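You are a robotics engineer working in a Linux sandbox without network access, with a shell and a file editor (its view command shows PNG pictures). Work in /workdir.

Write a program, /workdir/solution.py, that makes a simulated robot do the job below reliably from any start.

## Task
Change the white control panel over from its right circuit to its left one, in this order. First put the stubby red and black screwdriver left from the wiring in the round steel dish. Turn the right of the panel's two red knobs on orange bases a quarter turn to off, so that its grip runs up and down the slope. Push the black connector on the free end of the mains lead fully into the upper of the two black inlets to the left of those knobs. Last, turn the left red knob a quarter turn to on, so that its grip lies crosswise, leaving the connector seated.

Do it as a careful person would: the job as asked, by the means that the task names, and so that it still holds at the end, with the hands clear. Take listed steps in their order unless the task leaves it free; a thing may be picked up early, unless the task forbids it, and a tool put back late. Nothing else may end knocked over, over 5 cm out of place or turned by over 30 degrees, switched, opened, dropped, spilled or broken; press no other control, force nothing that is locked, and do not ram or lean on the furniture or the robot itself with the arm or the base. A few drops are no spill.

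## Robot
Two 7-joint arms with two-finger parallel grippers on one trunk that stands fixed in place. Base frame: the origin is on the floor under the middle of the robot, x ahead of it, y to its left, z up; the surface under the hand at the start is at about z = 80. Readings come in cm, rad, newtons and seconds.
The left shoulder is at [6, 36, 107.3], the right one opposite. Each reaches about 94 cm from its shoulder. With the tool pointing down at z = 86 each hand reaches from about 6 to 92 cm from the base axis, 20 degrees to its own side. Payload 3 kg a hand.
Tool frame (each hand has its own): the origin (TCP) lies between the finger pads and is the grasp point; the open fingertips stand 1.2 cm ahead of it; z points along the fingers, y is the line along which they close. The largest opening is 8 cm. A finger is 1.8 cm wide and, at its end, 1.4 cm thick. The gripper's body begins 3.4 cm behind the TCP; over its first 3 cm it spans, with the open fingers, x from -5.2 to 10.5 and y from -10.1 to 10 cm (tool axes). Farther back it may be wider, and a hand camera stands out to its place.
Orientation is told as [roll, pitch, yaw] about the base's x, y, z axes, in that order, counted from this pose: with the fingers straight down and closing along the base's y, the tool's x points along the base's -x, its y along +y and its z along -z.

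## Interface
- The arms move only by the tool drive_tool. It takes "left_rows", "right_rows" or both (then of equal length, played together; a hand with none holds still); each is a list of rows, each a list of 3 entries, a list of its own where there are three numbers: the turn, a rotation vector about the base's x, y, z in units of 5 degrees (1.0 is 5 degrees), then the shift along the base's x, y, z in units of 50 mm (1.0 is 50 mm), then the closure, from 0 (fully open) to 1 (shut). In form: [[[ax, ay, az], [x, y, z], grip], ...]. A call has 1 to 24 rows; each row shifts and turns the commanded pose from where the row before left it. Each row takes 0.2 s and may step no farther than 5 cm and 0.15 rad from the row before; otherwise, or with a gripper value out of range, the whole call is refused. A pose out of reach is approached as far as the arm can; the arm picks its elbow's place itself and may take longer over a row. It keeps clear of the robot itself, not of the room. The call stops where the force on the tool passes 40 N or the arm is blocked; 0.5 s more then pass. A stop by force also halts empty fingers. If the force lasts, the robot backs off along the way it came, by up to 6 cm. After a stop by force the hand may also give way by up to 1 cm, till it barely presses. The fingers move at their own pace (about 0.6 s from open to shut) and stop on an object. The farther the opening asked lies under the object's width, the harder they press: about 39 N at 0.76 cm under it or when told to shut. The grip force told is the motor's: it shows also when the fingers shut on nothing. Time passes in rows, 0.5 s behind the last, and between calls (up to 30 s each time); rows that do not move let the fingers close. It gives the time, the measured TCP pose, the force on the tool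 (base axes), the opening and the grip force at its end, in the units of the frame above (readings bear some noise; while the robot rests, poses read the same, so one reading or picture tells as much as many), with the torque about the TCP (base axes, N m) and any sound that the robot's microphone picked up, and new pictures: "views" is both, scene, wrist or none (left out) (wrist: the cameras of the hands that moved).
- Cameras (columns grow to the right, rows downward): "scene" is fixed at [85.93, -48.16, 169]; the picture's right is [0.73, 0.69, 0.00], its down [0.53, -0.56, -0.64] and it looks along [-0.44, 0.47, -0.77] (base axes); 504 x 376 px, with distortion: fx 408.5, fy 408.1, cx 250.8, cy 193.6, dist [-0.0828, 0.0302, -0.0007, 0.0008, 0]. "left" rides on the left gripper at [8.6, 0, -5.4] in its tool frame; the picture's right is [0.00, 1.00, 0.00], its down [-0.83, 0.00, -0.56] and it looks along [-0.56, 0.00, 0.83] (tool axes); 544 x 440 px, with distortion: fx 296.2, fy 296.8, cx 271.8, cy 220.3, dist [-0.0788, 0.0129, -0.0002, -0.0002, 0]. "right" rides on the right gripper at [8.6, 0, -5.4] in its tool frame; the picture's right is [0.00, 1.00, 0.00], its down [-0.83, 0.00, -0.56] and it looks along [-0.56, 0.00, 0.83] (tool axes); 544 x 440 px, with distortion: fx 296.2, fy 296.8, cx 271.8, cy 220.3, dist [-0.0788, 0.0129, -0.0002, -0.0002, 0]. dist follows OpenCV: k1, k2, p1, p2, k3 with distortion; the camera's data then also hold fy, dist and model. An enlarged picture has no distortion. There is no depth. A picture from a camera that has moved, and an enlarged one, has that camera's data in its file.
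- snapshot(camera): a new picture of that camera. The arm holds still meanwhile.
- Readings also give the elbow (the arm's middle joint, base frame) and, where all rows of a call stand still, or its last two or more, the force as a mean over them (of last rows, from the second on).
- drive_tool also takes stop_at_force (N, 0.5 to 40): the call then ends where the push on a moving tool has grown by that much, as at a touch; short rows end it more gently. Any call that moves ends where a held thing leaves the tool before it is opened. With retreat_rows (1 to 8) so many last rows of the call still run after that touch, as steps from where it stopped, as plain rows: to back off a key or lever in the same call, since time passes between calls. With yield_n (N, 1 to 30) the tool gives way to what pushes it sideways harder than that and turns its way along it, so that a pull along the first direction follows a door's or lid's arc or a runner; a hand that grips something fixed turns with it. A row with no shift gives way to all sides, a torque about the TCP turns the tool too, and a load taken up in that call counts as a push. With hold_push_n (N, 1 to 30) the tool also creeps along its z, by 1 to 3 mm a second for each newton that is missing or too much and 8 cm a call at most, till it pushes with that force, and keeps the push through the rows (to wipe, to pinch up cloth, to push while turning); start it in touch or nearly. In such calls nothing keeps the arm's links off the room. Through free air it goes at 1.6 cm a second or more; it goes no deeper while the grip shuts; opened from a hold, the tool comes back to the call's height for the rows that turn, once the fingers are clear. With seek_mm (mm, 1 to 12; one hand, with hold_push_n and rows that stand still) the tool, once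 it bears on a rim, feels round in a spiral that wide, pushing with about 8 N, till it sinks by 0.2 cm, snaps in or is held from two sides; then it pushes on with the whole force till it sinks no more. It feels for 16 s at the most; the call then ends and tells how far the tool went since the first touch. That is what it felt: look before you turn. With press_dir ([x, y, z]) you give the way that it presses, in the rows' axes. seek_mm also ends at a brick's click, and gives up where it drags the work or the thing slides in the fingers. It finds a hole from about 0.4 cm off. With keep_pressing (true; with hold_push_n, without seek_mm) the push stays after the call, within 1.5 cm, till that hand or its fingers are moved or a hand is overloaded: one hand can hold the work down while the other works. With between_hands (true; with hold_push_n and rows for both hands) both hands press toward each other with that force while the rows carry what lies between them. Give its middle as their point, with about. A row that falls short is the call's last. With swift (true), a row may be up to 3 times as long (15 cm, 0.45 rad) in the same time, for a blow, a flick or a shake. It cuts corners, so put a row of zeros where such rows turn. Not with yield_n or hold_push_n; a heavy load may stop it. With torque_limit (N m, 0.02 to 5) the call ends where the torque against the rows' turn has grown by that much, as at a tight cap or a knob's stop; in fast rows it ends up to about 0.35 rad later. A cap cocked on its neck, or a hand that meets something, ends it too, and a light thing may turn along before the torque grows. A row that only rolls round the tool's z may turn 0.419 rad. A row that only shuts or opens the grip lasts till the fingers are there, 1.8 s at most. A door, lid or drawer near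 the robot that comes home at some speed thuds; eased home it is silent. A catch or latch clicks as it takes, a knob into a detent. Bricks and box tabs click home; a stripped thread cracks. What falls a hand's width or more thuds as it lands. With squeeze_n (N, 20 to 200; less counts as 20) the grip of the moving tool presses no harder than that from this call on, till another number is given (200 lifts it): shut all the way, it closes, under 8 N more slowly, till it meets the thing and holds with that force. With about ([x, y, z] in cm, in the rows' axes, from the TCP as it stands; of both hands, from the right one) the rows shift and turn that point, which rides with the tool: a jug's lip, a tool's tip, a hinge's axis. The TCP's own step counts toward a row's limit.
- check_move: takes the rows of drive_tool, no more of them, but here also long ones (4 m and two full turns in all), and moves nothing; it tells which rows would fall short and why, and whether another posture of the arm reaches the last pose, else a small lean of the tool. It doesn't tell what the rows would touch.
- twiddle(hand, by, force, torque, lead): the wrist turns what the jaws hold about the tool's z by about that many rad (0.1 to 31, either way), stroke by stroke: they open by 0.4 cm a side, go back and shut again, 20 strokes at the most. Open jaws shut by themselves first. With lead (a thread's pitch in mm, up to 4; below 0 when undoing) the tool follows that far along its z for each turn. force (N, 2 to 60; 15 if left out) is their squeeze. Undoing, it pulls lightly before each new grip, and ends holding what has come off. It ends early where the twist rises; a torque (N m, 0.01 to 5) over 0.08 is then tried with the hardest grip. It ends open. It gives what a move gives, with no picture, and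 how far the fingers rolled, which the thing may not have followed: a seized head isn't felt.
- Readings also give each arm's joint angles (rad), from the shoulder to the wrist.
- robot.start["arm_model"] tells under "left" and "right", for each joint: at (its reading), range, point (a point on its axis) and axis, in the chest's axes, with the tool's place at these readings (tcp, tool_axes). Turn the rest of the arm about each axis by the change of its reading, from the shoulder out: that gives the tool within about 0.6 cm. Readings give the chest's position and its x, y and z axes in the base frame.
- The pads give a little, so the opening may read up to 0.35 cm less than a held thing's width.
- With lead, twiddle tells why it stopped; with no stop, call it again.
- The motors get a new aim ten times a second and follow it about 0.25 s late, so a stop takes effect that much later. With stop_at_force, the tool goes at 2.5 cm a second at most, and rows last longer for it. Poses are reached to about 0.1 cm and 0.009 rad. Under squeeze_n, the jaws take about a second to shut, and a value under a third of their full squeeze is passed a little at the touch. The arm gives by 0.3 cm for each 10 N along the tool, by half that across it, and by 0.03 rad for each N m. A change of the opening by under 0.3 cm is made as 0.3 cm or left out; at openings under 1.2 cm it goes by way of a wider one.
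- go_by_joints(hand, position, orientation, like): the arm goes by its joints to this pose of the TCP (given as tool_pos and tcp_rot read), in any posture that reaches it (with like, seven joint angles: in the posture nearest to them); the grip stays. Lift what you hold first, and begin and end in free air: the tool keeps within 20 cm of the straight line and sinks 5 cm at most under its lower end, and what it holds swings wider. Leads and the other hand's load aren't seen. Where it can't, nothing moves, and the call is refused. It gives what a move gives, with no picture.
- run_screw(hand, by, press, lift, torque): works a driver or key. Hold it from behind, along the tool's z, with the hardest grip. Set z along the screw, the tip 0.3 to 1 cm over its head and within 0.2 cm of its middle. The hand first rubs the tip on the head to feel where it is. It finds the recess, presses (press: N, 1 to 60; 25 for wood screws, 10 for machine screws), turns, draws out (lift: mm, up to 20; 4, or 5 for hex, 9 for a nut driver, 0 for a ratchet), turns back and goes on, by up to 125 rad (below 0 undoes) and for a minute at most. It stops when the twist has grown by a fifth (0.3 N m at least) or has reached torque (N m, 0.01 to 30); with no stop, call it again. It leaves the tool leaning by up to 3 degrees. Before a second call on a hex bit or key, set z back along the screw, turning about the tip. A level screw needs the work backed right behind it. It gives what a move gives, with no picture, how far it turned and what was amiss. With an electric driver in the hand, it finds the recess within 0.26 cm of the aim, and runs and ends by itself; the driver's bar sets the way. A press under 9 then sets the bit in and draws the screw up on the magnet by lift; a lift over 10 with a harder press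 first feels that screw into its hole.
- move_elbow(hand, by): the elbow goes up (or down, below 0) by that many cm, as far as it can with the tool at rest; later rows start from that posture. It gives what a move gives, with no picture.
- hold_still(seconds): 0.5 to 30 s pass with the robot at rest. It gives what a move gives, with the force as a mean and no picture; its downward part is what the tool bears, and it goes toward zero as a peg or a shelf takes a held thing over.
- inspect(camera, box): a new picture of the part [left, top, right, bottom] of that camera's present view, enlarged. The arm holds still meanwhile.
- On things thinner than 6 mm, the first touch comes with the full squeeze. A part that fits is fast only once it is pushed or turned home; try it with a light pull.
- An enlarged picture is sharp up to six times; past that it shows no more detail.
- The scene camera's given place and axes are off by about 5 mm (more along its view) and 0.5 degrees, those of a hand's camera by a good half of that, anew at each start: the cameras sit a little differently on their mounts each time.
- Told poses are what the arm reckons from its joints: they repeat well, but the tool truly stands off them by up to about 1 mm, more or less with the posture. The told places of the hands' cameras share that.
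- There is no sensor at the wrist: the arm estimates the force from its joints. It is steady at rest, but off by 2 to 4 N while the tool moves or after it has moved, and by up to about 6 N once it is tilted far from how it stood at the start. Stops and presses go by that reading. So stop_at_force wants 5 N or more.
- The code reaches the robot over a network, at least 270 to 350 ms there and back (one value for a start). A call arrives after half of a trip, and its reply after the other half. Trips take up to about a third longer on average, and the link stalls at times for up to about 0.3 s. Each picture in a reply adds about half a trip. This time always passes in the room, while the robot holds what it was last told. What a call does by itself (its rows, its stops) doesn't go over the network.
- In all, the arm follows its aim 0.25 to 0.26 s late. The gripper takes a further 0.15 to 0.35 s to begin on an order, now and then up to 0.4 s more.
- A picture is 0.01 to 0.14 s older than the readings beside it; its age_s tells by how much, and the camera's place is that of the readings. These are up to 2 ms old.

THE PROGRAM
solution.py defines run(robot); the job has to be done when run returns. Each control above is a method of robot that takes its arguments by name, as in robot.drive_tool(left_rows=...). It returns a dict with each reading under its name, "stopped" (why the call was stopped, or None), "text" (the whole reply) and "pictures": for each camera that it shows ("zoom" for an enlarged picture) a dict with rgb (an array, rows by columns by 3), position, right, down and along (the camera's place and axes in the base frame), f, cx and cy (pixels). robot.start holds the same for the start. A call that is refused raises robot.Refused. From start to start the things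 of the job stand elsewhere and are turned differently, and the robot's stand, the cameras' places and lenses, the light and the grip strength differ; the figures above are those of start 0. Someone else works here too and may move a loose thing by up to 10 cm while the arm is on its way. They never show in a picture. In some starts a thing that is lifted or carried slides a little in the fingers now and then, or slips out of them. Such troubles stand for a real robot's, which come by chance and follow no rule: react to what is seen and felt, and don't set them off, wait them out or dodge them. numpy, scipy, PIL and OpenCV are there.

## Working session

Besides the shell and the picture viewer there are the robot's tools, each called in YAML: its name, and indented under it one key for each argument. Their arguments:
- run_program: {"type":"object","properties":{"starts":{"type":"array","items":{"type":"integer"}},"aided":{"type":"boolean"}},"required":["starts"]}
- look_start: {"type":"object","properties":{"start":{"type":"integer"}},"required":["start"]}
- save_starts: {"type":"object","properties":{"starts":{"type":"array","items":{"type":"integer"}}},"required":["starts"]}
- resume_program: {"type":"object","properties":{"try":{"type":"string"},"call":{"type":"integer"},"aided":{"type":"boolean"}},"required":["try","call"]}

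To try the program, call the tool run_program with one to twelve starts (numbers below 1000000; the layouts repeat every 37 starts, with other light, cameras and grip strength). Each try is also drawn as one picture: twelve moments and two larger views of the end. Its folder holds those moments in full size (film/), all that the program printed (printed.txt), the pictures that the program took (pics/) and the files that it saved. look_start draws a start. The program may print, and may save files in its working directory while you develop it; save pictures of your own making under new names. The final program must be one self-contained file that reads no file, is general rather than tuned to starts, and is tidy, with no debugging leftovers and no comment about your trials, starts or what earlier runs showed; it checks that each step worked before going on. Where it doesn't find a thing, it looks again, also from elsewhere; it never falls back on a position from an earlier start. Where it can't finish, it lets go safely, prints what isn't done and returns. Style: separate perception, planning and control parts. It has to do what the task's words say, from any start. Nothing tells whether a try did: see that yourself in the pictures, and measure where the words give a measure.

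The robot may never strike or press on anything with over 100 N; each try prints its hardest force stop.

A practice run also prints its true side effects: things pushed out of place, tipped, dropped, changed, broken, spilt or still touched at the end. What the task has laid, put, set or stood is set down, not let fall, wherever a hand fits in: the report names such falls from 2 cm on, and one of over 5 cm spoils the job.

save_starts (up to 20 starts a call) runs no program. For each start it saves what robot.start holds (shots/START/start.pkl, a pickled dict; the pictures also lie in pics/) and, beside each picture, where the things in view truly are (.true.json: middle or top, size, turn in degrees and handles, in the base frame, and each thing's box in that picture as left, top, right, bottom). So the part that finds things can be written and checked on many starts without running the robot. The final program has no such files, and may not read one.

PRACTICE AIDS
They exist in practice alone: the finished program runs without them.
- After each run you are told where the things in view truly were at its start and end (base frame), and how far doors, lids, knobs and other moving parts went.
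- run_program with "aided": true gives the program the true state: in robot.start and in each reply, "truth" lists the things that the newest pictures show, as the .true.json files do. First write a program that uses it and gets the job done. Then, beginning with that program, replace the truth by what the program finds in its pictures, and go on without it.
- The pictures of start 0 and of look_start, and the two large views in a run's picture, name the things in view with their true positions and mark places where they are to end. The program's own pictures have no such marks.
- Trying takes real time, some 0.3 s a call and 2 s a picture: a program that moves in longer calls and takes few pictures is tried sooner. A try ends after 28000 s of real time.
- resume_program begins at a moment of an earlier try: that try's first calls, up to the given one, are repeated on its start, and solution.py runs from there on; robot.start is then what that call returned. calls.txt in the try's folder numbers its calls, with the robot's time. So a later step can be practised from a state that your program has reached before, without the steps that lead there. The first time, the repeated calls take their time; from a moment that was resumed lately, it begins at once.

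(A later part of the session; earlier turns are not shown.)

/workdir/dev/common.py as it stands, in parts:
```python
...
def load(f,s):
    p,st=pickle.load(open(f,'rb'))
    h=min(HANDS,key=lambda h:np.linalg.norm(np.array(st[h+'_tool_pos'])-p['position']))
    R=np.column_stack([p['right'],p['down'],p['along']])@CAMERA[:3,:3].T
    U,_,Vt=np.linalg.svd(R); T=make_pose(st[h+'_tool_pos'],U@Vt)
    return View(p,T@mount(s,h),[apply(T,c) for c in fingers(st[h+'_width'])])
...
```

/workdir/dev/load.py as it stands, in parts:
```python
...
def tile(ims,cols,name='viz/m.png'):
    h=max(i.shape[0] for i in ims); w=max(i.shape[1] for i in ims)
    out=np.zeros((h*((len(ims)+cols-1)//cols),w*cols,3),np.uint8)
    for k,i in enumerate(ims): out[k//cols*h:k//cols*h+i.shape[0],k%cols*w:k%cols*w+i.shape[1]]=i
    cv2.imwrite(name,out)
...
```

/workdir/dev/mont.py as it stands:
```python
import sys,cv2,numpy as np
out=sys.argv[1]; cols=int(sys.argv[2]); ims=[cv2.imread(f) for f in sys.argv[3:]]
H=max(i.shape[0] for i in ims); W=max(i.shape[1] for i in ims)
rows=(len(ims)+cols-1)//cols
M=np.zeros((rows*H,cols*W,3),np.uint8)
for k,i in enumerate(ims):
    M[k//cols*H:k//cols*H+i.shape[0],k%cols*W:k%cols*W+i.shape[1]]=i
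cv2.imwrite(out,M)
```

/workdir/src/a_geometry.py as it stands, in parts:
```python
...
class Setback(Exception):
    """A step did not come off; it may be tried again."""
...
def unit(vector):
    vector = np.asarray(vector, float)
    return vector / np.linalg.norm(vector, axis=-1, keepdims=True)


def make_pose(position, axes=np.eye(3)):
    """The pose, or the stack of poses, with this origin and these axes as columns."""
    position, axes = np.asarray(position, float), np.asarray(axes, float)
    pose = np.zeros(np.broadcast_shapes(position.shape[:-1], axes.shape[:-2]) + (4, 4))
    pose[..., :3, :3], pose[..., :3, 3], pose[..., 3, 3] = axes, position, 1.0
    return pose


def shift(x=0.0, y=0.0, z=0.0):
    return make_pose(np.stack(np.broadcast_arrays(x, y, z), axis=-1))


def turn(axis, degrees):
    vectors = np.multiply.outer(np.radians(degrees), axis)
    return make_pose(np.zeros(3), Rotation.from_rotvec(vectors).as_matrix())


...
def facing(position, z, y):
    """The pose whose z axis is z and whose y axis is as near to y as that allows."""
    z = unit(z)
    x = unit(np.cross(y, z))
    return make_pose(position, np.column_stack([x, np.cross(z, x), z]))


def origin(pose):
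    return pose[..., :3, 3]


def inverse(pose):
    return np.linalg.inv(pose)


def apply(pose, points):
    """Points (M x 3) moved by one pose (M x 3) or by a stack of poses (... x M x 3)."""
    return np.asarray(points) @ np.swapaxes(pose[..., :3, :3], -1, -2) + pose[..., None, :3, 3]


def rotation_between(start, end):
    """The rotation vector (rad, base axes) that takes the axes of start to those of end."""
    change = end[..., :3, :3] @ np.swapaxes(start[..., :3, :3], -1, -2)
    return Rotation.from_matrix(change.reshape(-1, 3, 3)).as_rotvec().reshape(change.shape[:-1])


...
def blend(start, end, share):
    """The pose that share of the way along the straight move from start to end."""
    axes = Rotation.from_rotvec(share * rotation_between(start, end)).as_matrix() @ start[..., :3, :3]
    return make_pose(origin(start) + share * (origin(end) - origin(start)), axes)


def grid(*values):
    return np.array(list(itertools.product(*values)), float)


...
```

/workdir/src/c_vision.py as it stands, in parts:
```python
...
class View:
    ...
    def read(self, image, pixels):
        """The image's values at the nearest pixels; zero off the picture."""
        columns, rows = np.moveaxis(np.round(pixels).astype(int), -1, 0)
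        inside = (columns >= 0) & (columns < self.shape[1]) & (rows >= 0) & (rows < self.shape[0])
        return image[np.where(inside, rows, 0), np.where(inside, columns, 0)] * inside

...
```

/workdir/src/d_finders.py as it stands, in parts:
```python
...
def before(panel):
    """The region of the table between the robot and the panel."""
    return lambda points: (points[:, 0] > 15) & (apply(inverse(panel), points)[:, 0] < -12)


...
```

View /workdir/viz/m.png

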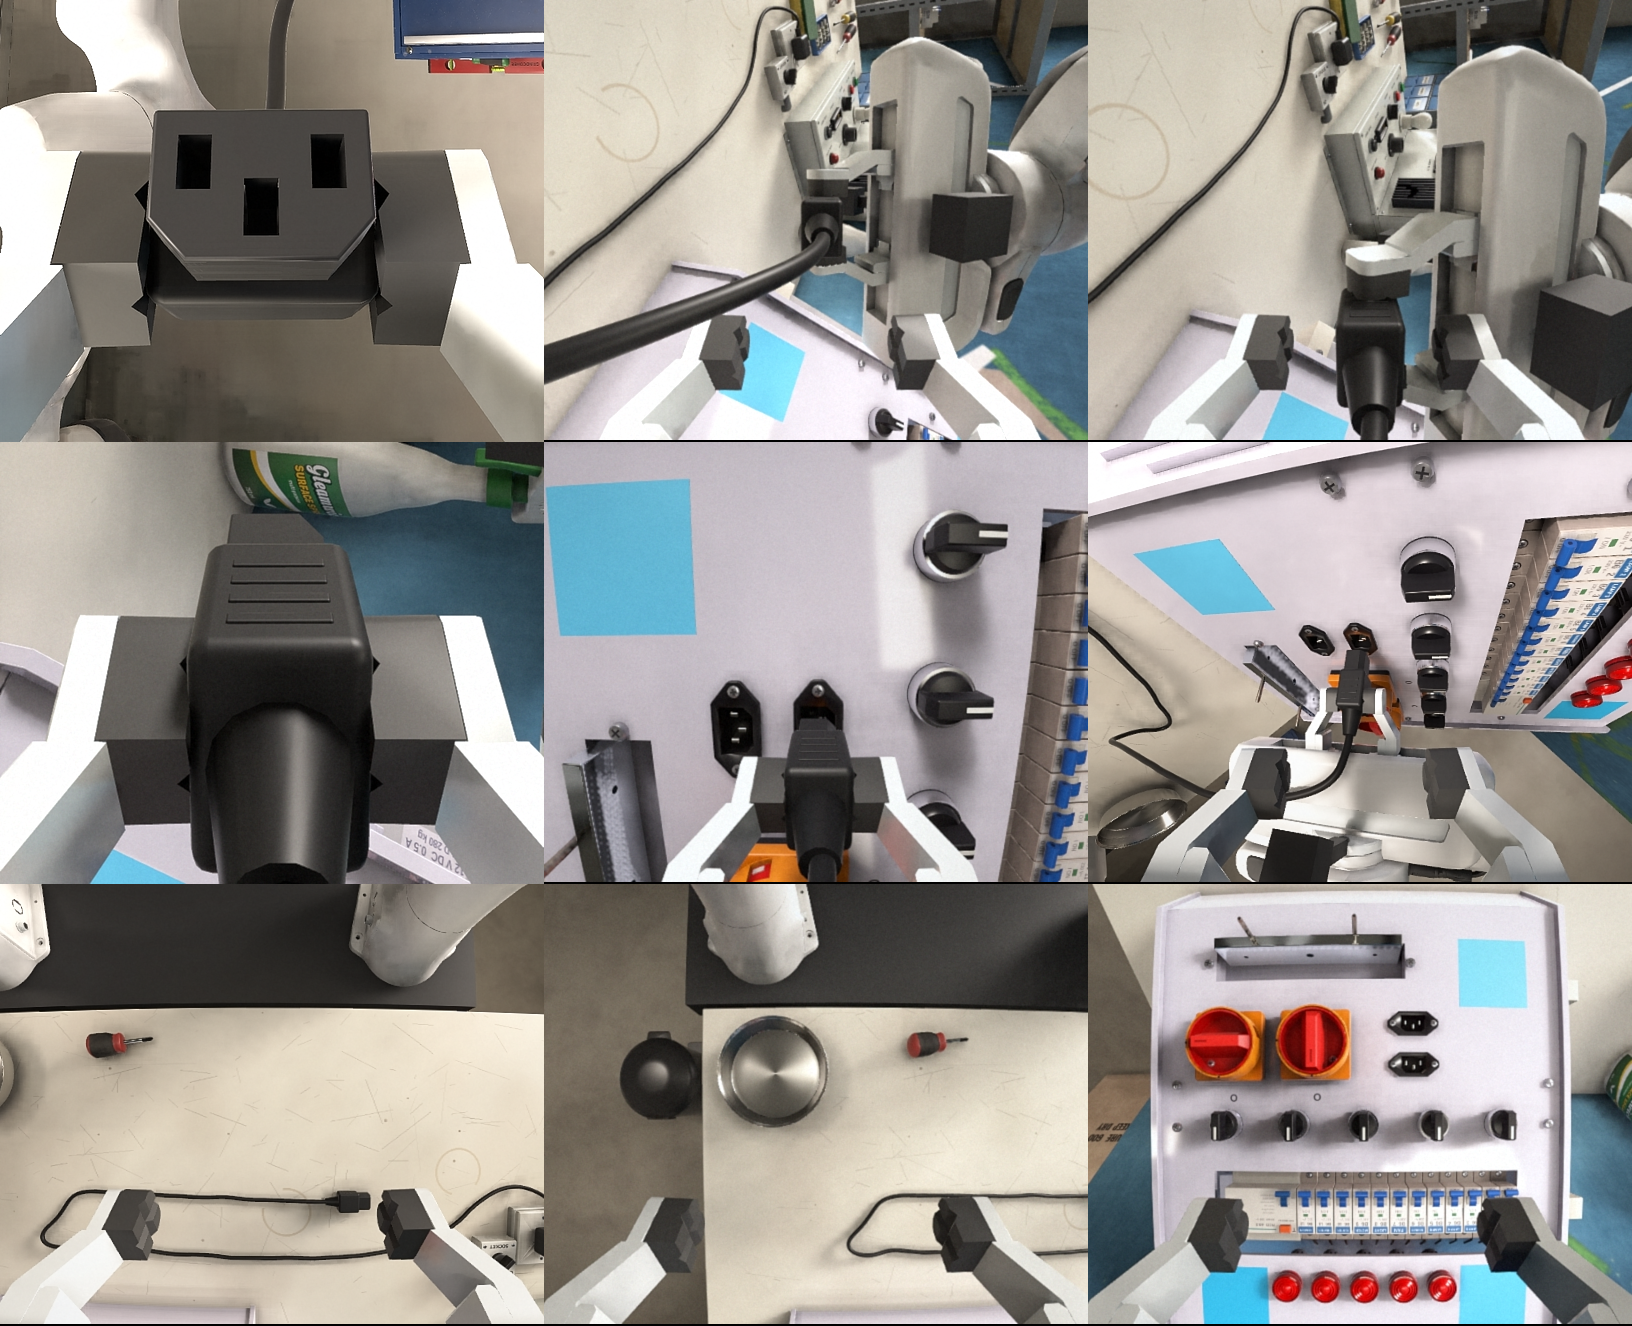

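```bash
cd /workdir && python dev/mont.py viz/m.png 3 shots/{6,7,10,13,15,16}/pics/000_scene.png shots/{7,16,3}/pics/000_left.png; ls runs/007_start0/pics | head; python - <<'E'
import pickle
p,st=pickle.load(open('runs/007_start0/a4z.pkl','rb')); print({k:(v if k!='rgb' else v.shape) for k,v in p.items()})
E
cat runs/007_start0/calls.txt | cut -c1-200 | head -30
```

```text
000_left.json
000_left.png
000_right.json
000_right.png
000_scene.json
000_scene.png
008_zoom.json
008_zoom.png
012_right.json
012_right.png
{'position': array([58.55, 15.32, 99.86]), 'right': array([ 8.206e-01, -5.715e-01,  4.000e-04]), 'down': array([-0.1083, -0.1548,  0.982 ]), 'along': array([-0.5612, -0.8059, -0.1889]), 'f': 772.7, 'cx': 271.2, 'cy': -75.7, 'age_s': 0.11, 'rgb': (442, 544, 3)}
1 3.4 s drive_tool
2 5.1 s drive_tool
3 6.8 s drive_tool
4 8.5 s drive_tool
5 11.4 s drive_tool
6 11.7 s inspect
7 15.3 s go_by_joints
8 16.6 s drive_tool
9 17.0 s snapshot
10 20.9 s drive_tool
11 21.3 s snapshot
12 21.8 s inspect
13 23.7 s drive_tool
14 25.4 s drive_tool
15 26.8 s drive_tool
16 27.1 s snapshot
17 27.7 s inspect
18 30.3 s drive_tool
19 33.1 s drive_tool
20 37.2 s drive_tool
21 37.6 s snapshot
22 40.8 s go_by_joints
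23 41.1 s snapshot
24 41.7 s inspect
```

View /workdir/viz/m.png

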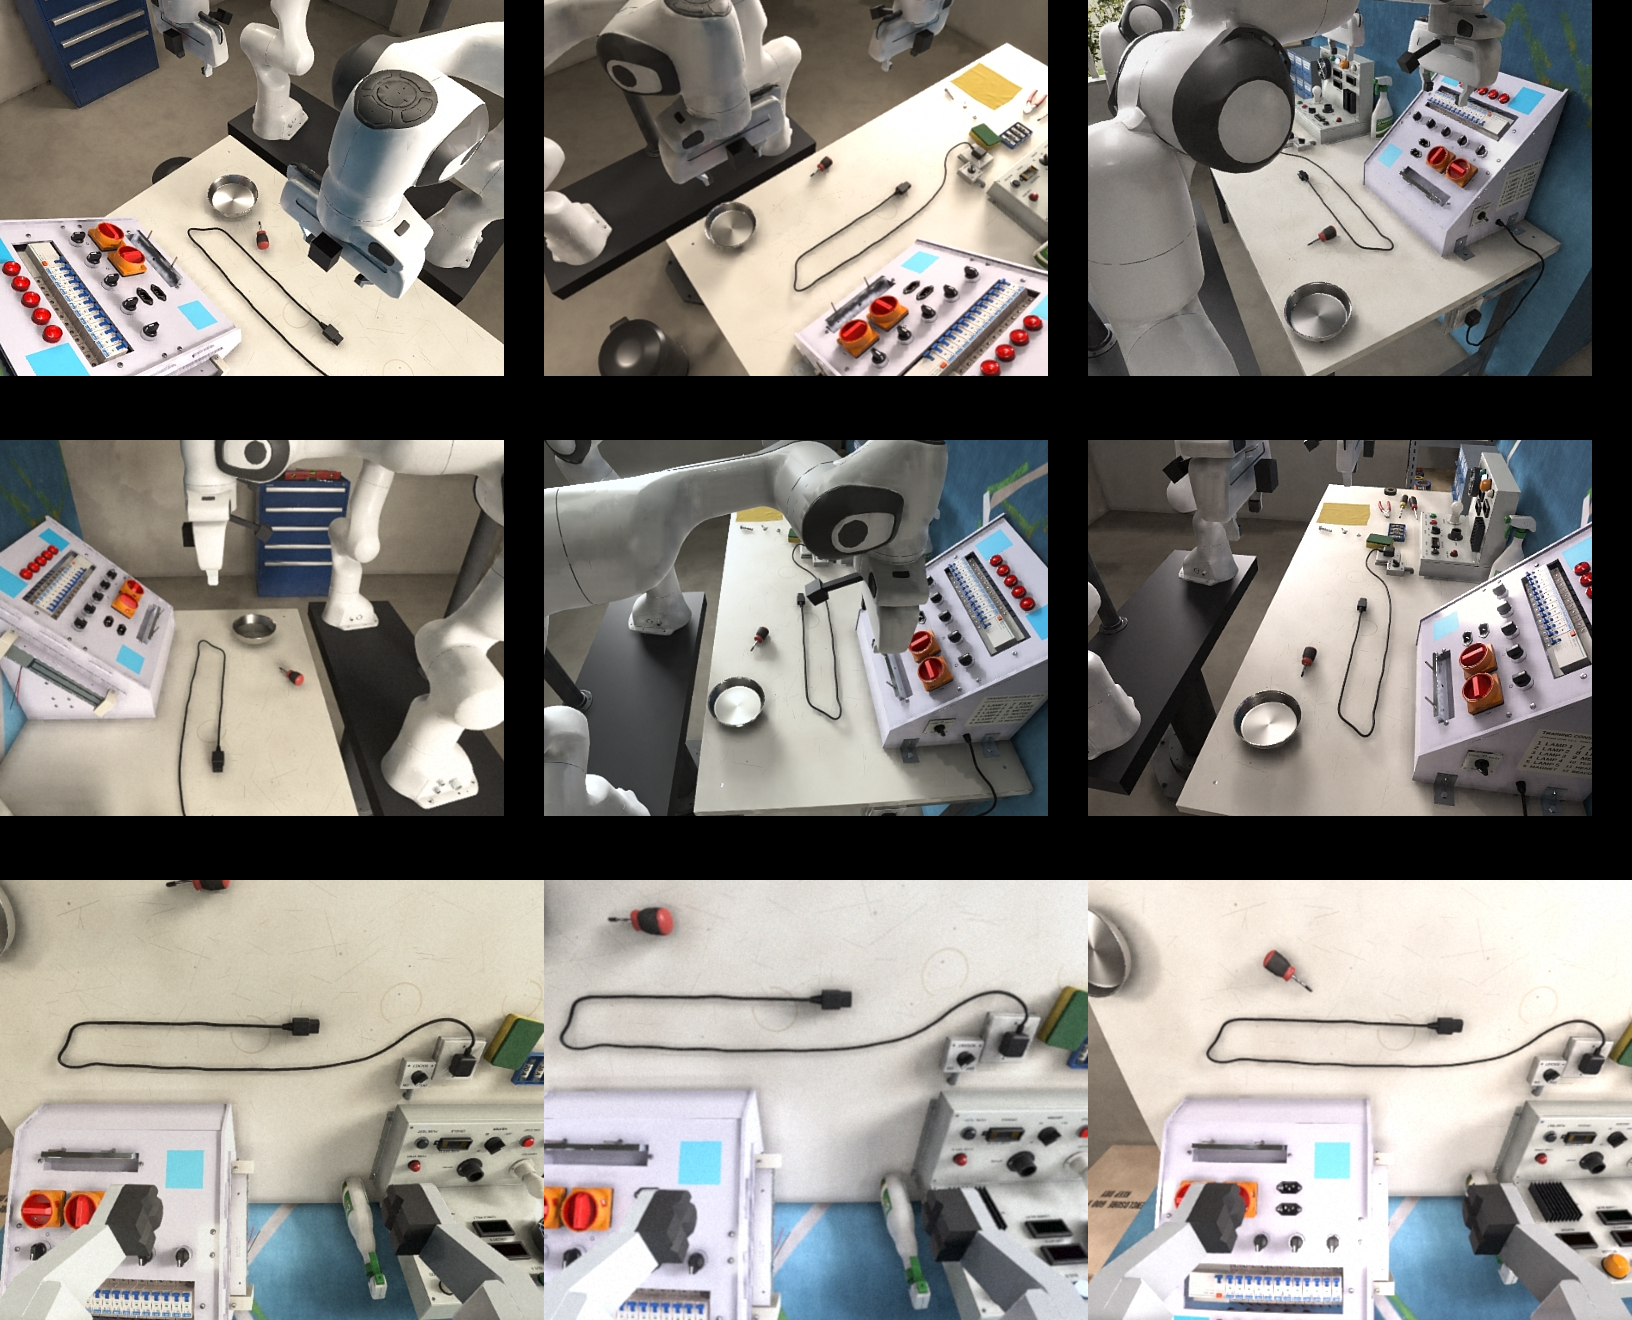

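```bash
cd /workdir && cat > src/e_planning.py <<'E'

# ---------------------------------------------------------------------------------------------------------------
# Planning: kinematics and clearance. A path is a list of tool poses, joined by straight moves.
# ---------------------------------------------------------------------------------------------------------------

Route = namedtuple("Route", "hand path entry exit merit")

DOWN = turn(Y, 180)
HAND_BALLS = np.array([(0, 0, -7, 4.6), (0, 7.5, -7, 3.8), (0, -7.5, -7, 3.8), (9, 0, -6.8, 2.5), (0, 0, -14, 5)])
FINGER_BALLS = np.array([(0, 3.5, -1, 2.5), (0, -3.5, -1, 2.5)])
ARM_BALL = 7.0
PANEL_FRONT, CONTROLS_PROUD = -16.0, 3.0


class Arm:
    """The kinematics of one arm. Postures come in stacks, with seven joint angles in each row."""

    def __init__(self, start, hand):
        model = start["arm_model"][hand]
        chest = make_pose(start["chest position"], np.transpose(start["chest axes"]))
        self.measured = np.array(model["at"])
        self.points = apply(chest, model["point"])
        self.axes = unit(np.array(model["axis"]) @ chest[:3, :3].T)
        self.tool = chest @ facing(model["tcp"], z=model["tool_axes"][2], y=model["tool_axes"][1])
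        low, high = np.transpose(model["range"])
        # The planner keeps the elbow high and bent, where the robot's own choice of posture will keep it too.
        self.low = np.maximum(low, (-1.9, -4, -1.3, 0.5, -4, -4, -4))
        self.high = np.minimum(high, (1.9, 4, 1.3, 4, 4, 4, 4))

    def chain(self, postures):
        """The tool's poses, a point on each joint's axis and those axes."""
        frames, points, axes = np.eye(4), [], []
        for point, axis, angles in zip(self.points, self.axes, np.degrees(postures - self.measured).T):
            frames = frames @ (make_pose(point) @ turn(axis, angles) @ make_pose(-point))
            points.append(frames[:, :3, :3] @ point + origin(frames))
            axes.append(frames[:, :3, :3] @ axis)
        return frames @ self.tool, np.stack(points, axis=1), np.stack(axes, axis=1)

    def solve(self, goals, postures, rounds, centring):
        """Postures that reach the goals, found from the given ones, and whether each of them does."""
        for remaining in range(rounds, 0, -1):
            tools, points, axes = self.chain(postures)
            error = np.hstack([(origin(goals) - origin(tools)) / 30, rotation_between(tools, goals)])
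            size = np.linalg.norm(error, axis=1, keepdims=True)
            jacobian = np.concatenate([np.cross(axes, origin(tools)[:, None] - points) / 30, axes], axis=2)
            off_centre = (2 * postures - self.low - self.high) / (self.high - self.low)
            drift = -centring * off_centre ** 5 * (remaining > 3)
            wanted = error * 0.4 / np.maximum(size, 0.4) - np.einsum("nji,nj->ni", jacobian, drift)
            pull = np.linalg.solve(np.swapaxes(jacobian, 1, 2) @ jacobian + 2e-3 * np.eye(6), wanted[..., None])
            postures = np.clip(postures + drift + (jacobian @ pull)[..., 0], self.low, self.high)
        return postures, size[:, 0] < 0.01

    def margin(self, postures):
        return np.minimum(postures - self.low, self.high - postures).min(axis=1)

    def balls(self, postures, on_tool=HAND_BALLS):
        """The middles and radii of balls that stand for the hand, the wrist and the forearm."""
        tools, points, _ = self.chain(postures)
        elbow, wrist = points[:, 3], points[:, 5]
        links = [points[:, 6], apply(tools, [(0, 0, -26)])[:, 0],
                 *(wrist + share * (elbow - wrist) for share in (0, 0.25, 0.5, 0.75, 1))]
        return (np.concatenate([apply(tools, on_tool[:, :3]), np.stack(links, axis=1)], axis=1),
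                np.append(on_tool[:, 3], np.full(len(links), ARM_BALL)))


def between(first, second):
    """The least distance between two sets of balls, for each posture."""
    (middles, radii), (others, other_radii) = first, second
    distances = np.linalg.norm(middles[:, :, None] - others[:, None], axis=-1) - radii[:, None] - other_radii
    return distances.min(axis=(1, 2))


def filled_in(paths):
    """Equally long paths with poses added, so that none turns or shifts by much from the one before."""
    poses = [paths[:, 0]]
    for start, end in itertools.pairwise(np.swapaxes(paths, 0, 1)):
        distance, angle = gap(start, end)
        count = int(max(distance.max() / 8, angle.max() / 20)) + 1
        poses += [blend(start, end, (step + 1) / count) for step in range(count)]
    return poses


class Planner:
    """Finds the postures in which an arm can follow a path, clear of the table, the panel and the other arm."""

    def __init__(self, start):
        self.arms = {hand: Arm(start, hand) for hand in HANDS}
        self.panel = None
        self.rest_pose = {hand: shift(34, SIDE[hand] * 50, TABLE + 44) @ DOWN for hand in HANDS}
        self.rest = {hand: arm.solve(self.rest_pose[hand][None], arm.measured[None], 40, 0.3)[0][0]
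                     for hand, arm in self.arms.items()}

    def room(self, balls):
        """The least distance of the balls from the table and from the panel's slope, for each posture."""
        middles, radii = balls
        distances = middles[..., 2] - TABLE
        if self.panel is not None:
            to_front = PANEL_FRONT - apply(inverse(self.panel), middles)[..., 0]
            to_slope = -CONTROLS_PROUD - apply(inverse(self.panel @ FACE), middles)[..., 0]
            distances = np.minimum(distances, np.maximum(to_front, to_slope))
        return (distances - radii).min(axis=1)

    def swing_is_clear(self, hand, postures, goal):
        """Whether the hand's arm can go by its joints from its present posture to the goal."""
        on_tool, other = np.vstack([HAND_BALLS, FINGER_BALLS]), OTHER[hand]
        balls = self.arms[hand].balls(np.linspace(postures[hand], goal, 25), on_tool)
        room = self.room(balls)
        apart = between(balls, self.arms[other].balls(postures[other][None], on_tool))
        return all(values.min() > min(6, values[0] - 0.5, values[-1] - 0.5) for values in (room, apart))

    def routes(self, hand, paths, posture, anew=True):
        """The best route along each path; its merit is -inf where the arm cannot follow the path.

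        anew lets the arm enter a path in any posture; otherwise it goes on from the given one.
        """
        arm, paths = self.arms[hand], np.array(paths)
        seeds = [posture]
        if anew:
            seeds += [(*self.rest[hand][:4], roll, 1.2, spin) for roll, spin in grid((-1.5, 0, 1.5), (-2.8, -0.8, 1.2))]
        first, *later = filled_in(np.repeat(paths, len(seeds), axis=0))
        entries, able = arm.solve(first, np.tile(seeds, (len(paths), 1)), 40, 0.3 * anew)
        postures, margin, room = entries, arm.margin(entries), self.room(arm.balls(entries))
        resting = self.arms[OTHER[hand]].balls(self.rest[OTHER[hand]][None])
        for goals in later:
            postures, reached = arm.solve(goals, postures, 6, 0.05)
            balls = arm.balls(postures)
            able &= reached & (between(balls, resting) > 3)
            margin, room = np.minimum(margin, arm.margin(postures)), np.minimum(room, self.room(balls))
        merits = np.minimum(margin, 0.6) + 0.05 * np.minimum(room, 3) - 0.02 * np.abs(entries - posture).sum(axis=1)
        merits = np.where(able & (margin > 0.03) & (room > -1), merits, -np.inf).reshape(len(paths), -1)
        best = merits.argmax(axis=1) + len(seeds) * np.arange(len(paths))
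        return [Route(hand, path, entries[row], postures[row], merits.flat[row]) for path, row in zip(paths, best)]


def best_route(routes, purpose):
    route = max(routes, key=lambda route: route.merit)
    if route.merit == -np.inf:
        raise Setback(f"no arm can {purpose}")
    return route
E
cat > dev/t5.py <<'E'
exec(open('dev/load.py').read())
def layout(s):
    st=pickle.load(open(f'shots/{s}/start.pkl','rb'))
    d={x['name']:x for x in json.load(open(f'shots/{s}/pics/000_scene.true.json'))['things']}
    panel=make_pose(np.array(d['upper power inlet']['centre'])-1.05*FACE[:3,0])
    sd=shift(*d['stubby screwdriver']['centre'])@turn(Z,d['stubby screwdriver']['yaw'])
    dish=shift(*d['steel parts dish']['centre'][:2],80)
    con=shift(*d['mains lead connector']['centre'][:2],80.975)@turn(Z,90)
    pl=Planner(st); pl.panel=panel
    return st,pl,panel,sd,dish,con
E
cat > dev/t6.py <<'E'
exec(open('dev/t5.py').read())
seen=set()
for s in range(37):
    st,pl,panel,sd,dish,con=layout(s)
    key=tuple(origin(panel)[:2].round())
    if key in seen: continue
    seen.add(key); t0=time.time(); line=f'{s:2} {key}'
    for name,a,b in (('right',90,0),('left',0,90)):
        knob=panel@KNOBS[name]
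        g=lambda ang,d,flip: knob@turn(X,ang+flip)@facing((d,0,0),X,-Y)
        for h in HANDS:
            paths=[[g(a,-18,f),g(a,-3.6,f),g(b,-3.6,f),g(b,-14,f)] for f in (0,180)]
            line+=f' | {name[0]}knob {h[0]} '+str(np.array([r.merit for r in pl.routes(h,paths,pl.rest[h])]))
    print(line,'%.1f'%(time.time()-t0))
print(pl.rest, g(0,-3,0)[:3,:3], g(90,-3,0)[:3,:3])
E
python dev/t6.py
```

```text
 0 (np.float64(77.0), np.float64(-5.0)) | rknob l [0.13 0.25] | rknob r [0.68 -inf] | lknob l [0.35 0.63] | lknob r [0.65 -inf] 0.3
 1 (np.float64(77.0), np.float64(0.0)) | rknob l [0.26 0.65] | rknob r [0.68 -inf] | lknob l [0.39 0.63] | lknob r [0.64 -inf] 0.3
 2 (np.float64(82.0), np.float64(5.0)) | rknob l [0.17 0.62] | rknob r [0.67 -inf] | lknob l [0.29 0.63] | lknob r [0.64 -inf] 0.3
 3 (np.float64(87.0), np.float64(10.0)) | rknob l [0.04 0.52] | rknob r [0.66 0.14] | lknob l [0.14 0.64] | lknob r [0.63 -inf] 0.4
 6 (np.float64(82.0), np.float64(0.0)) | rknob l [0.04 0.22] | rknob r [0.67 -inf] | lknob l [0.25 0.63] | lknob r [0.64 -inf] 0.4
 7 (np.float64(82.0), np.float64(25.0)) | rknob l [0.12 0.67] | rknob r [0.66 0.03] | lknob l [0.13 0.65] | lknob r [ 0.4 -inf] 0.4
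11 (np.float64(82.0), np.float64(-5.0)) | rknob l [-inf -inf] | rknob r [0.67 -inf] | lknob l [0.17 0.49] | lknob r [0.64 -inf] 0.4
16 (np.float64(92.0), np.float64(-15.0)) | rknob l [-inf -inf] | rknob r [0.66 0.63] | lknob l [-inf -inf] | lknob r [0.63 0.6 ] 0.4
17 (np.float64(87.0), np.float64(0.0)) | rknob l [-inf -inf] | rknob r [0.67 0.22] | lknob l [-inf 0.38] | lknob r [0.63 -inf] 0.4
23 (np.float64(77.0), np.float64(10.0)) | rknob l [0.33 0.66] | rknob r [0.67 -inf] | lknob l [0.37 0.64] | lknob r [0.64 -inf] 0.4
26 (np.float64(77.0), np.float64(5.0)) | rknob l [0.33 0.65] | rknob r [0.68 -inf] | lknob l [0.4  0.63] | lknob r [0.64 -inf] 0.3
{'left': array([ 0.14, -0.84, -0.37,  2.3 , -0.27,  1.64, -0.14]), 'right': array([-0.13, -0.78, -0.21,  2.31, -0.15,  1.6 , -0.29])} [[ 0.72  0.    0.69]
 [ 0.   -1.    0.  ]
 [ 0.69  0.   -0.72]] [[ 0.   -0.72  0.69]
 [-1.   -0.    0.  ]
 [ 0.   -0.69 -0.72]]
```

```bash
cd /workdir && python - <<'E'
import re
s=open('src/e_planning.py').read()
s=s.replace('Route = namedtuple("Route", "hand path entry exit merit")','Route = namedtuple("Route", "hand path postures merit")')
a=s.index('def filled_in'); b=s.index('class Planner')
s=s[:a]+s[b:]
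a=s.index('        first, *later = filled_in'); b=s.index('def best_route')
s=s[:a]+'''        stations = np.swapaxes(np.repeat(paths, len(seeds), axis=0), 0, 1)
        postures, able = arm.solve(stations[0], np.tile(seeds, (len(paths), 1)), 40, 0.3 * anew)
        margin, room, passed = arm.margin(postures), self.room(arm.balls(postures)), [postures]
        for start, end in itertools.pairwise(stations):
            distance, angle = gap(start, end)
            for share in np.linspace(0, 1, int(max(distance.max() / 8, angle.max() / 20)) + 2)[1:]:
                postures, reached = arm.solve(blend(start, end, share), postures, 6, 0.05)
                able &= reached
                margin, room = np.minimum(margin, arm.margin(postures)), np.minimum(room, self.room(arm.balls(postures)))
            passed.append(postures)
        merits = np.minimum(margin, 0.6) + 0.05 * np.minimum(room, 3) - 0.02 * np.abs(passed[0] - posture).sum(axis=1)
        merits = np.where(able & (margin > 0.03) & (room > -1), merits, -np.inf)
        rows = merits.reshape(len(paths), -1).argmax(axis=1) + len(seeds) * np.arange(len(paths))
        return [Route(hand, path, np.array(passed)[:, row], merits[row]) for path, row in zip(paths, rows)]

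    def apart(self, first, second):
        """The least distance between the arms on two routes, with the first at its end all through the second."""
        return between(self.arms[first.hand].balls(first.postures[-1:]),
                       self.arms[second.hand].balls(second.postures)).min()


'''+s[b:]
open('src/e_planning.py','w').write(s)
E
cat > dev/t7.py <<'E'
exec(open('dev/t5.py').read())
def from_above(position,lean=0): return make_pose(position)@turn(Y,lean)@facing((0,0,0),z=-Z,y=-Y)
def plug_grip(h): return shift(-0.8)@turn(Z,-25*SIDE[h])@facing((0,0,0),z=X,y=-SIDE[h]*Z)
def looking(target,along,right,d):
    along=unit(along); return facing(target-d*along,z=along,y=np.cross(along,right))@inverse(CAMERA)
seen=set()
for s in range(37):
    st,pl,panel,sd,dish,con=layout(s)
    key=tuple(origin(panel)[:2].round().tolist())
    if key in seen: continue
    seen.add(key); t0=time.time(); 
    for giver in HANDS:
        taker=OTHER[giver]; G=from_above((1.2,0,.58),25); T=plug_grip(taker); sg=SIDE[giver]
        opts=grid((-25,-32),(-10,0,10),(35,55,75))
        places=[shift(panel[0,3]+x,y+panel[1,3]/2,100)@turn(Z,sg*yaw)@turn(Y,20) for x,y,yaw in opts]
        g=con@G
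        pick=pl.routes(giver,[[shift(z=12)@g@shift(z=-8),g@shift(z=-8),g,shift(z=8)@g]],pl.rest[giver])[0]
        gives=pl.routes(giver,[[shift(z=12)@g@shift(z=-8),g@shift(z=-8),g,shift(z=8)@g,p@G] for p in places],pl.rest[giver])
        look=lambda p:looking(origin(p),p[:3,:3]@(0.62,0.62*sg,-0.45),(p@T)[:3,1],26)
        takes=pl.routes(taker,[[look(p),p@T@shift(z=-10),p@T] for p in places],pl.rest[taker])
        seat=panel@SEAT
        ins=[pl.routes(taker,[[t.path[-1],seat@shift(-12)@T,seat@T,seat@T@shift(z=-6)]],t.postures[-1],False)[0] if t.merit>-9 else t for t in takes]
        m=np.array([[a.merit,b.merit,c.merit,pl.apart(a,b)] for a,b,c in zip(gives,takes,ins)])
        k=m[:,:3].sum(1).argmax()
        print(s,key,giver,'pick %.2f'%pick.merit,opts[k],m[k],(m[:,:3].sum(1)>-9).sum(),'%.1f'%(time.time()-t0))
E
python dev/t7.py
```

```text
0 (77.0, -5.0) left pick 0.41 [-25.  10.  55.] [0.41 0.6  0.62 2.29] 14 1.2
0 (77.0, -5.0) right pick -inf [-25. -10.  35.] [ -inf  0.33  0.33 -7.02] 0 2.4
1 (77.0, 0.0) left pick 0.41 [-32.  10.  55.] [0.41 0.52 0.66 2.3 ] 15 1.3
1 (77.0, 0.0) right pick -inf [-25. -10.  35.] [ -inf  0.37  0.36 -7.31] 0 2.8
2 (82.0, 5.0) left pick 0.59 [-32.  10.  55.] [0.59 0.65 0.57 2.29] 11 1.9
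2 (82.0, 5.0) right pick -inf [-25. -10.  35.] [ -inf  0.52  0.52 -1.  ] 0 3.3
3 (87.0, 10.0) left pick 0.59 [-25. -10.  35.] [0.58 0.63 0.45 2.29] 7 1.1
3 (87.0, 10.0) right pick -inf [-25. -10.  35.] [-inf 0.66 0.66 6.1 ] 0 2.6
6 (82.0, 0.0) left pick 0.57 [-32.  10.  55.] [0.57 0.63 0.66 2.29] 11 1.5
6 (82.0, 0.0) right pick -inf [-25. -10.  35.] [ -inf  0.48  0.48 -3.76] 0 2.9
7 (82.0, 25.0) left pick 0.59 [-25. -10.  35.] [0.59 0.6  -inf 2.29] 0 1.1
7 (82.0, 25.0) right pick -inf [-25. -10.  35.] [-inf 0.52 0.66 7.73] 0 2.3
11 (82.0, -5.0) left pick 0.56 [-32.  10.  55.] [0.56 0.6  0.66 2.29] 11 1.7
11 (82.0, -5.0) right pick -inf [-25. -10.  35.] [ -inf  0.45  0.43 -5.07] 0 3.0
16 (92.0, -15.0) left pick 0.58 [-32.  10.  35.] [0.58 0.66 0.66 2.29] 3 1.0
16 (92.0, -15.0) right pick -inf [-25. -10.  35.] [ -inf  -inf  -inf -2.08] 0 2.3
17 (87.0, 0.0) left pick 0.59 [-25.   0.  35.] [0.59 0.66 0.64 2.29] 8 1.1
17 (87.0, 0.0) right pick -inf [-25. -10.  35.] [-inf 0.6  0.59 0.37] 0 2.2
23 (77.0, 10.0) left pick 0.47 [-32. -10.  75.] [0.43 0.56 0.58 2.29] 8 1.2
23 (77.0, 10.0) right pick -inf [-25. -10.  35.] [ -inf  0.46  0.45 -1.43] 0 2.5
26 (77.0, 5.0) left pick 0.43 [-32.  10.  55.] [0.43 0.56 0.66 2.29] 9 1.3
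26 (77.0, 5.0) right pick -inf [-25. -10.  35.] [ -inf  0.41  0.4  -6.06] 0 3.0
```

```bash
cd /workdir && cat > dev/t8.py <<'E'
exec(open('dev/t5.py').read())
def plug_grip(h,lean=25): return shift(-0.8)@turn(Z,-lean*SIDE[h])@facing((0,0,0),z=X,y=-SIDE[h]*Z)
rng=np.random.default_rng(0)
for s in (7,3,23):
    st,pl,panel,sd,dish,con=layout(s)
    arm=pl.arms['right']; arm.low[2]=-2.8; arm.high[2]=2.8
    for lean in (25,32,40):
        goal=panel@SEAT@plug_grip('right',lean)
        q,ok=arm.solve(np.tile(goal,(300,1,1)),rng.uniform(arm.low,arm.high,(300,7)),80,0.3)
        m=np.where(ok,arm.margin(q),-1); o=np.argsort(-m)
        print(s,lean,ok.sum())
        for i in o[[0,5,20]]: print('   ',q[i],round(m[i],2),arm.chain(q[i:i+1])[1][0,3],pl.room(arm.balls(q[i:i+1])))
E
python dev/t8.py
```

```text
7 25 0
    [ 0.56  1.73 -2.8   2.66 -2.38  1.8  -3.65] -1.0 [ 34.98 -21.23 110.04] [23.04]
    [-1.9  -1.37  2.17  0.51  0.98  0.68 -3.65] -1.0 [ 22.75  -8.05 109.18] [13.64]
    [ 0.56  1.33  0.54  0.63 -0.84  0.64 -3.65] -1.0 [ 31.22 -15.29 107.93] [-1.96]
7 32 0
    [-1.9  -1.23  2.32  0.5  -1.99 -0.46 -1.55] -1.0 [ 21.97  -8.01 112.49] [14.8]
    [ 0.7   1.47 -0.11  0.5   0.18  0.58  1.99] -1.0 [ 31.37 -16.07 102.34] [-11.66]
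    [ 0.64  1.44  0.37  0.5  -0.45  0.57 -3.65] -1.0 [ 30.17 -14.35 103.76] [-6.36]
7 40 0
    [-1.9  -1.39  2.11  0.5  -1.65 -0.58 -1.62] -1.0 [ 22.97  -8.16 108.81] [7.05]
    [0.68 1.43 0.01 0.5  0.33 0.49 1.75] -1.0 [ 31.22 -15.61 103.66] [-7.67]
    [0.68 1.47 0.01 0.5  0.31 0.53 1.77] -1.0 [ 31.08 -15.75 102.17] [-10.81]
3 25 97
    [ 0.74  1.09 -0.39  0.88  0.7   0.39  1.56] 0.38 [ 31.45 -17.13 115.2 ] [1.19]
    [ 0.8   1.12 -0.54  0.86  0.88  0.44  1.5 ] 0.36 [ 30.97 -16.25 114.56] [1.19]
    [ 0.84  1.15 -0.63  0.85  0.99  0.47  1.47] 0.35 [ 30.72 -15.8  114.14] [1.19]
3 32 114
    [ 0.6   1.05 -0.11  0.9   0.67  0.34  1.39] 0.4 [ 32.5  -18.98 115.92] [0.79]
    [ 0.65  1.06 -0.21  0.89  0.8   0.37  1.34] 0.39 [ 32.13 -18.31 115.68] [0.79]
    [ 0.7   1.08 -0.33  0.88  0.93  0.4   1.3 ] 0.38 [ 31.75 -17.61 115.35] [0.79]
3 40 106
    [0.41 1.05 0.24 0.92 0.57 0.31 1.23] 0.42 [ 34.06 -21.74 115.96] [0.11]
    [0.49 1.05 0.09 0.9  0.78 0.35 1.15] 0.4 [ 33.44 -20.57 115.94] [0.11]
    [0.53 1.05 0.   0.89 0.88 0.38 1.12] 0.39 [ 33.13 -19.98 115.86] [0.11]
23 25 157
    [ 1.09  0.81 -0.59  1.44  1.16  0.23  1.2 ] 0.81 [ 22.71 -13.59 124.17] [1.19]
    [ 1.12  0.82 -0.63  1.44  1.2   0.25  1.18] 0.78 [ 22.44 -13.21 123.94] [1.19]
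    [ 1.13  0.83 -0.64  1.44  1.22  0.26  1.18] 0.77 [ 22.31 -13.03 123.81] [1.19]
23 32 157
    [ 1.04  0.78 -0.53  1.42  1.43  0.29  0.9 ] 0.86 [ 23.46 -14.58 124.7 ] [0.79]
    [ 1.03  0.78 -0.51  1.42  1.42  0.28  0.9 ] 0.86 [ 23.56 -14.72 124.77] [0.79]
    [ 1.01  0.77 -0.48  1.43  1.39  0.27  0.9 ] 0.84 [ 23.75 -14.98 124.89] [0.79]
23 40 116
    [ 0.95  0.75 -0.44  1.42  1.63  0.38  0.64] 0.92 [ 24.53 -16.15 125.43] [0.11]
    [ 0.92  0.74 -0.39  1.42  1.6   0.36  0.64] 0.92 [ 24.86 -16.61 125.59] [0.11]
    [ 0.88  0.73 -0.34  1.42  1.57  0.34  0.64] 0.91 [ 25.17 -17.04 125.72] [0.11]
```

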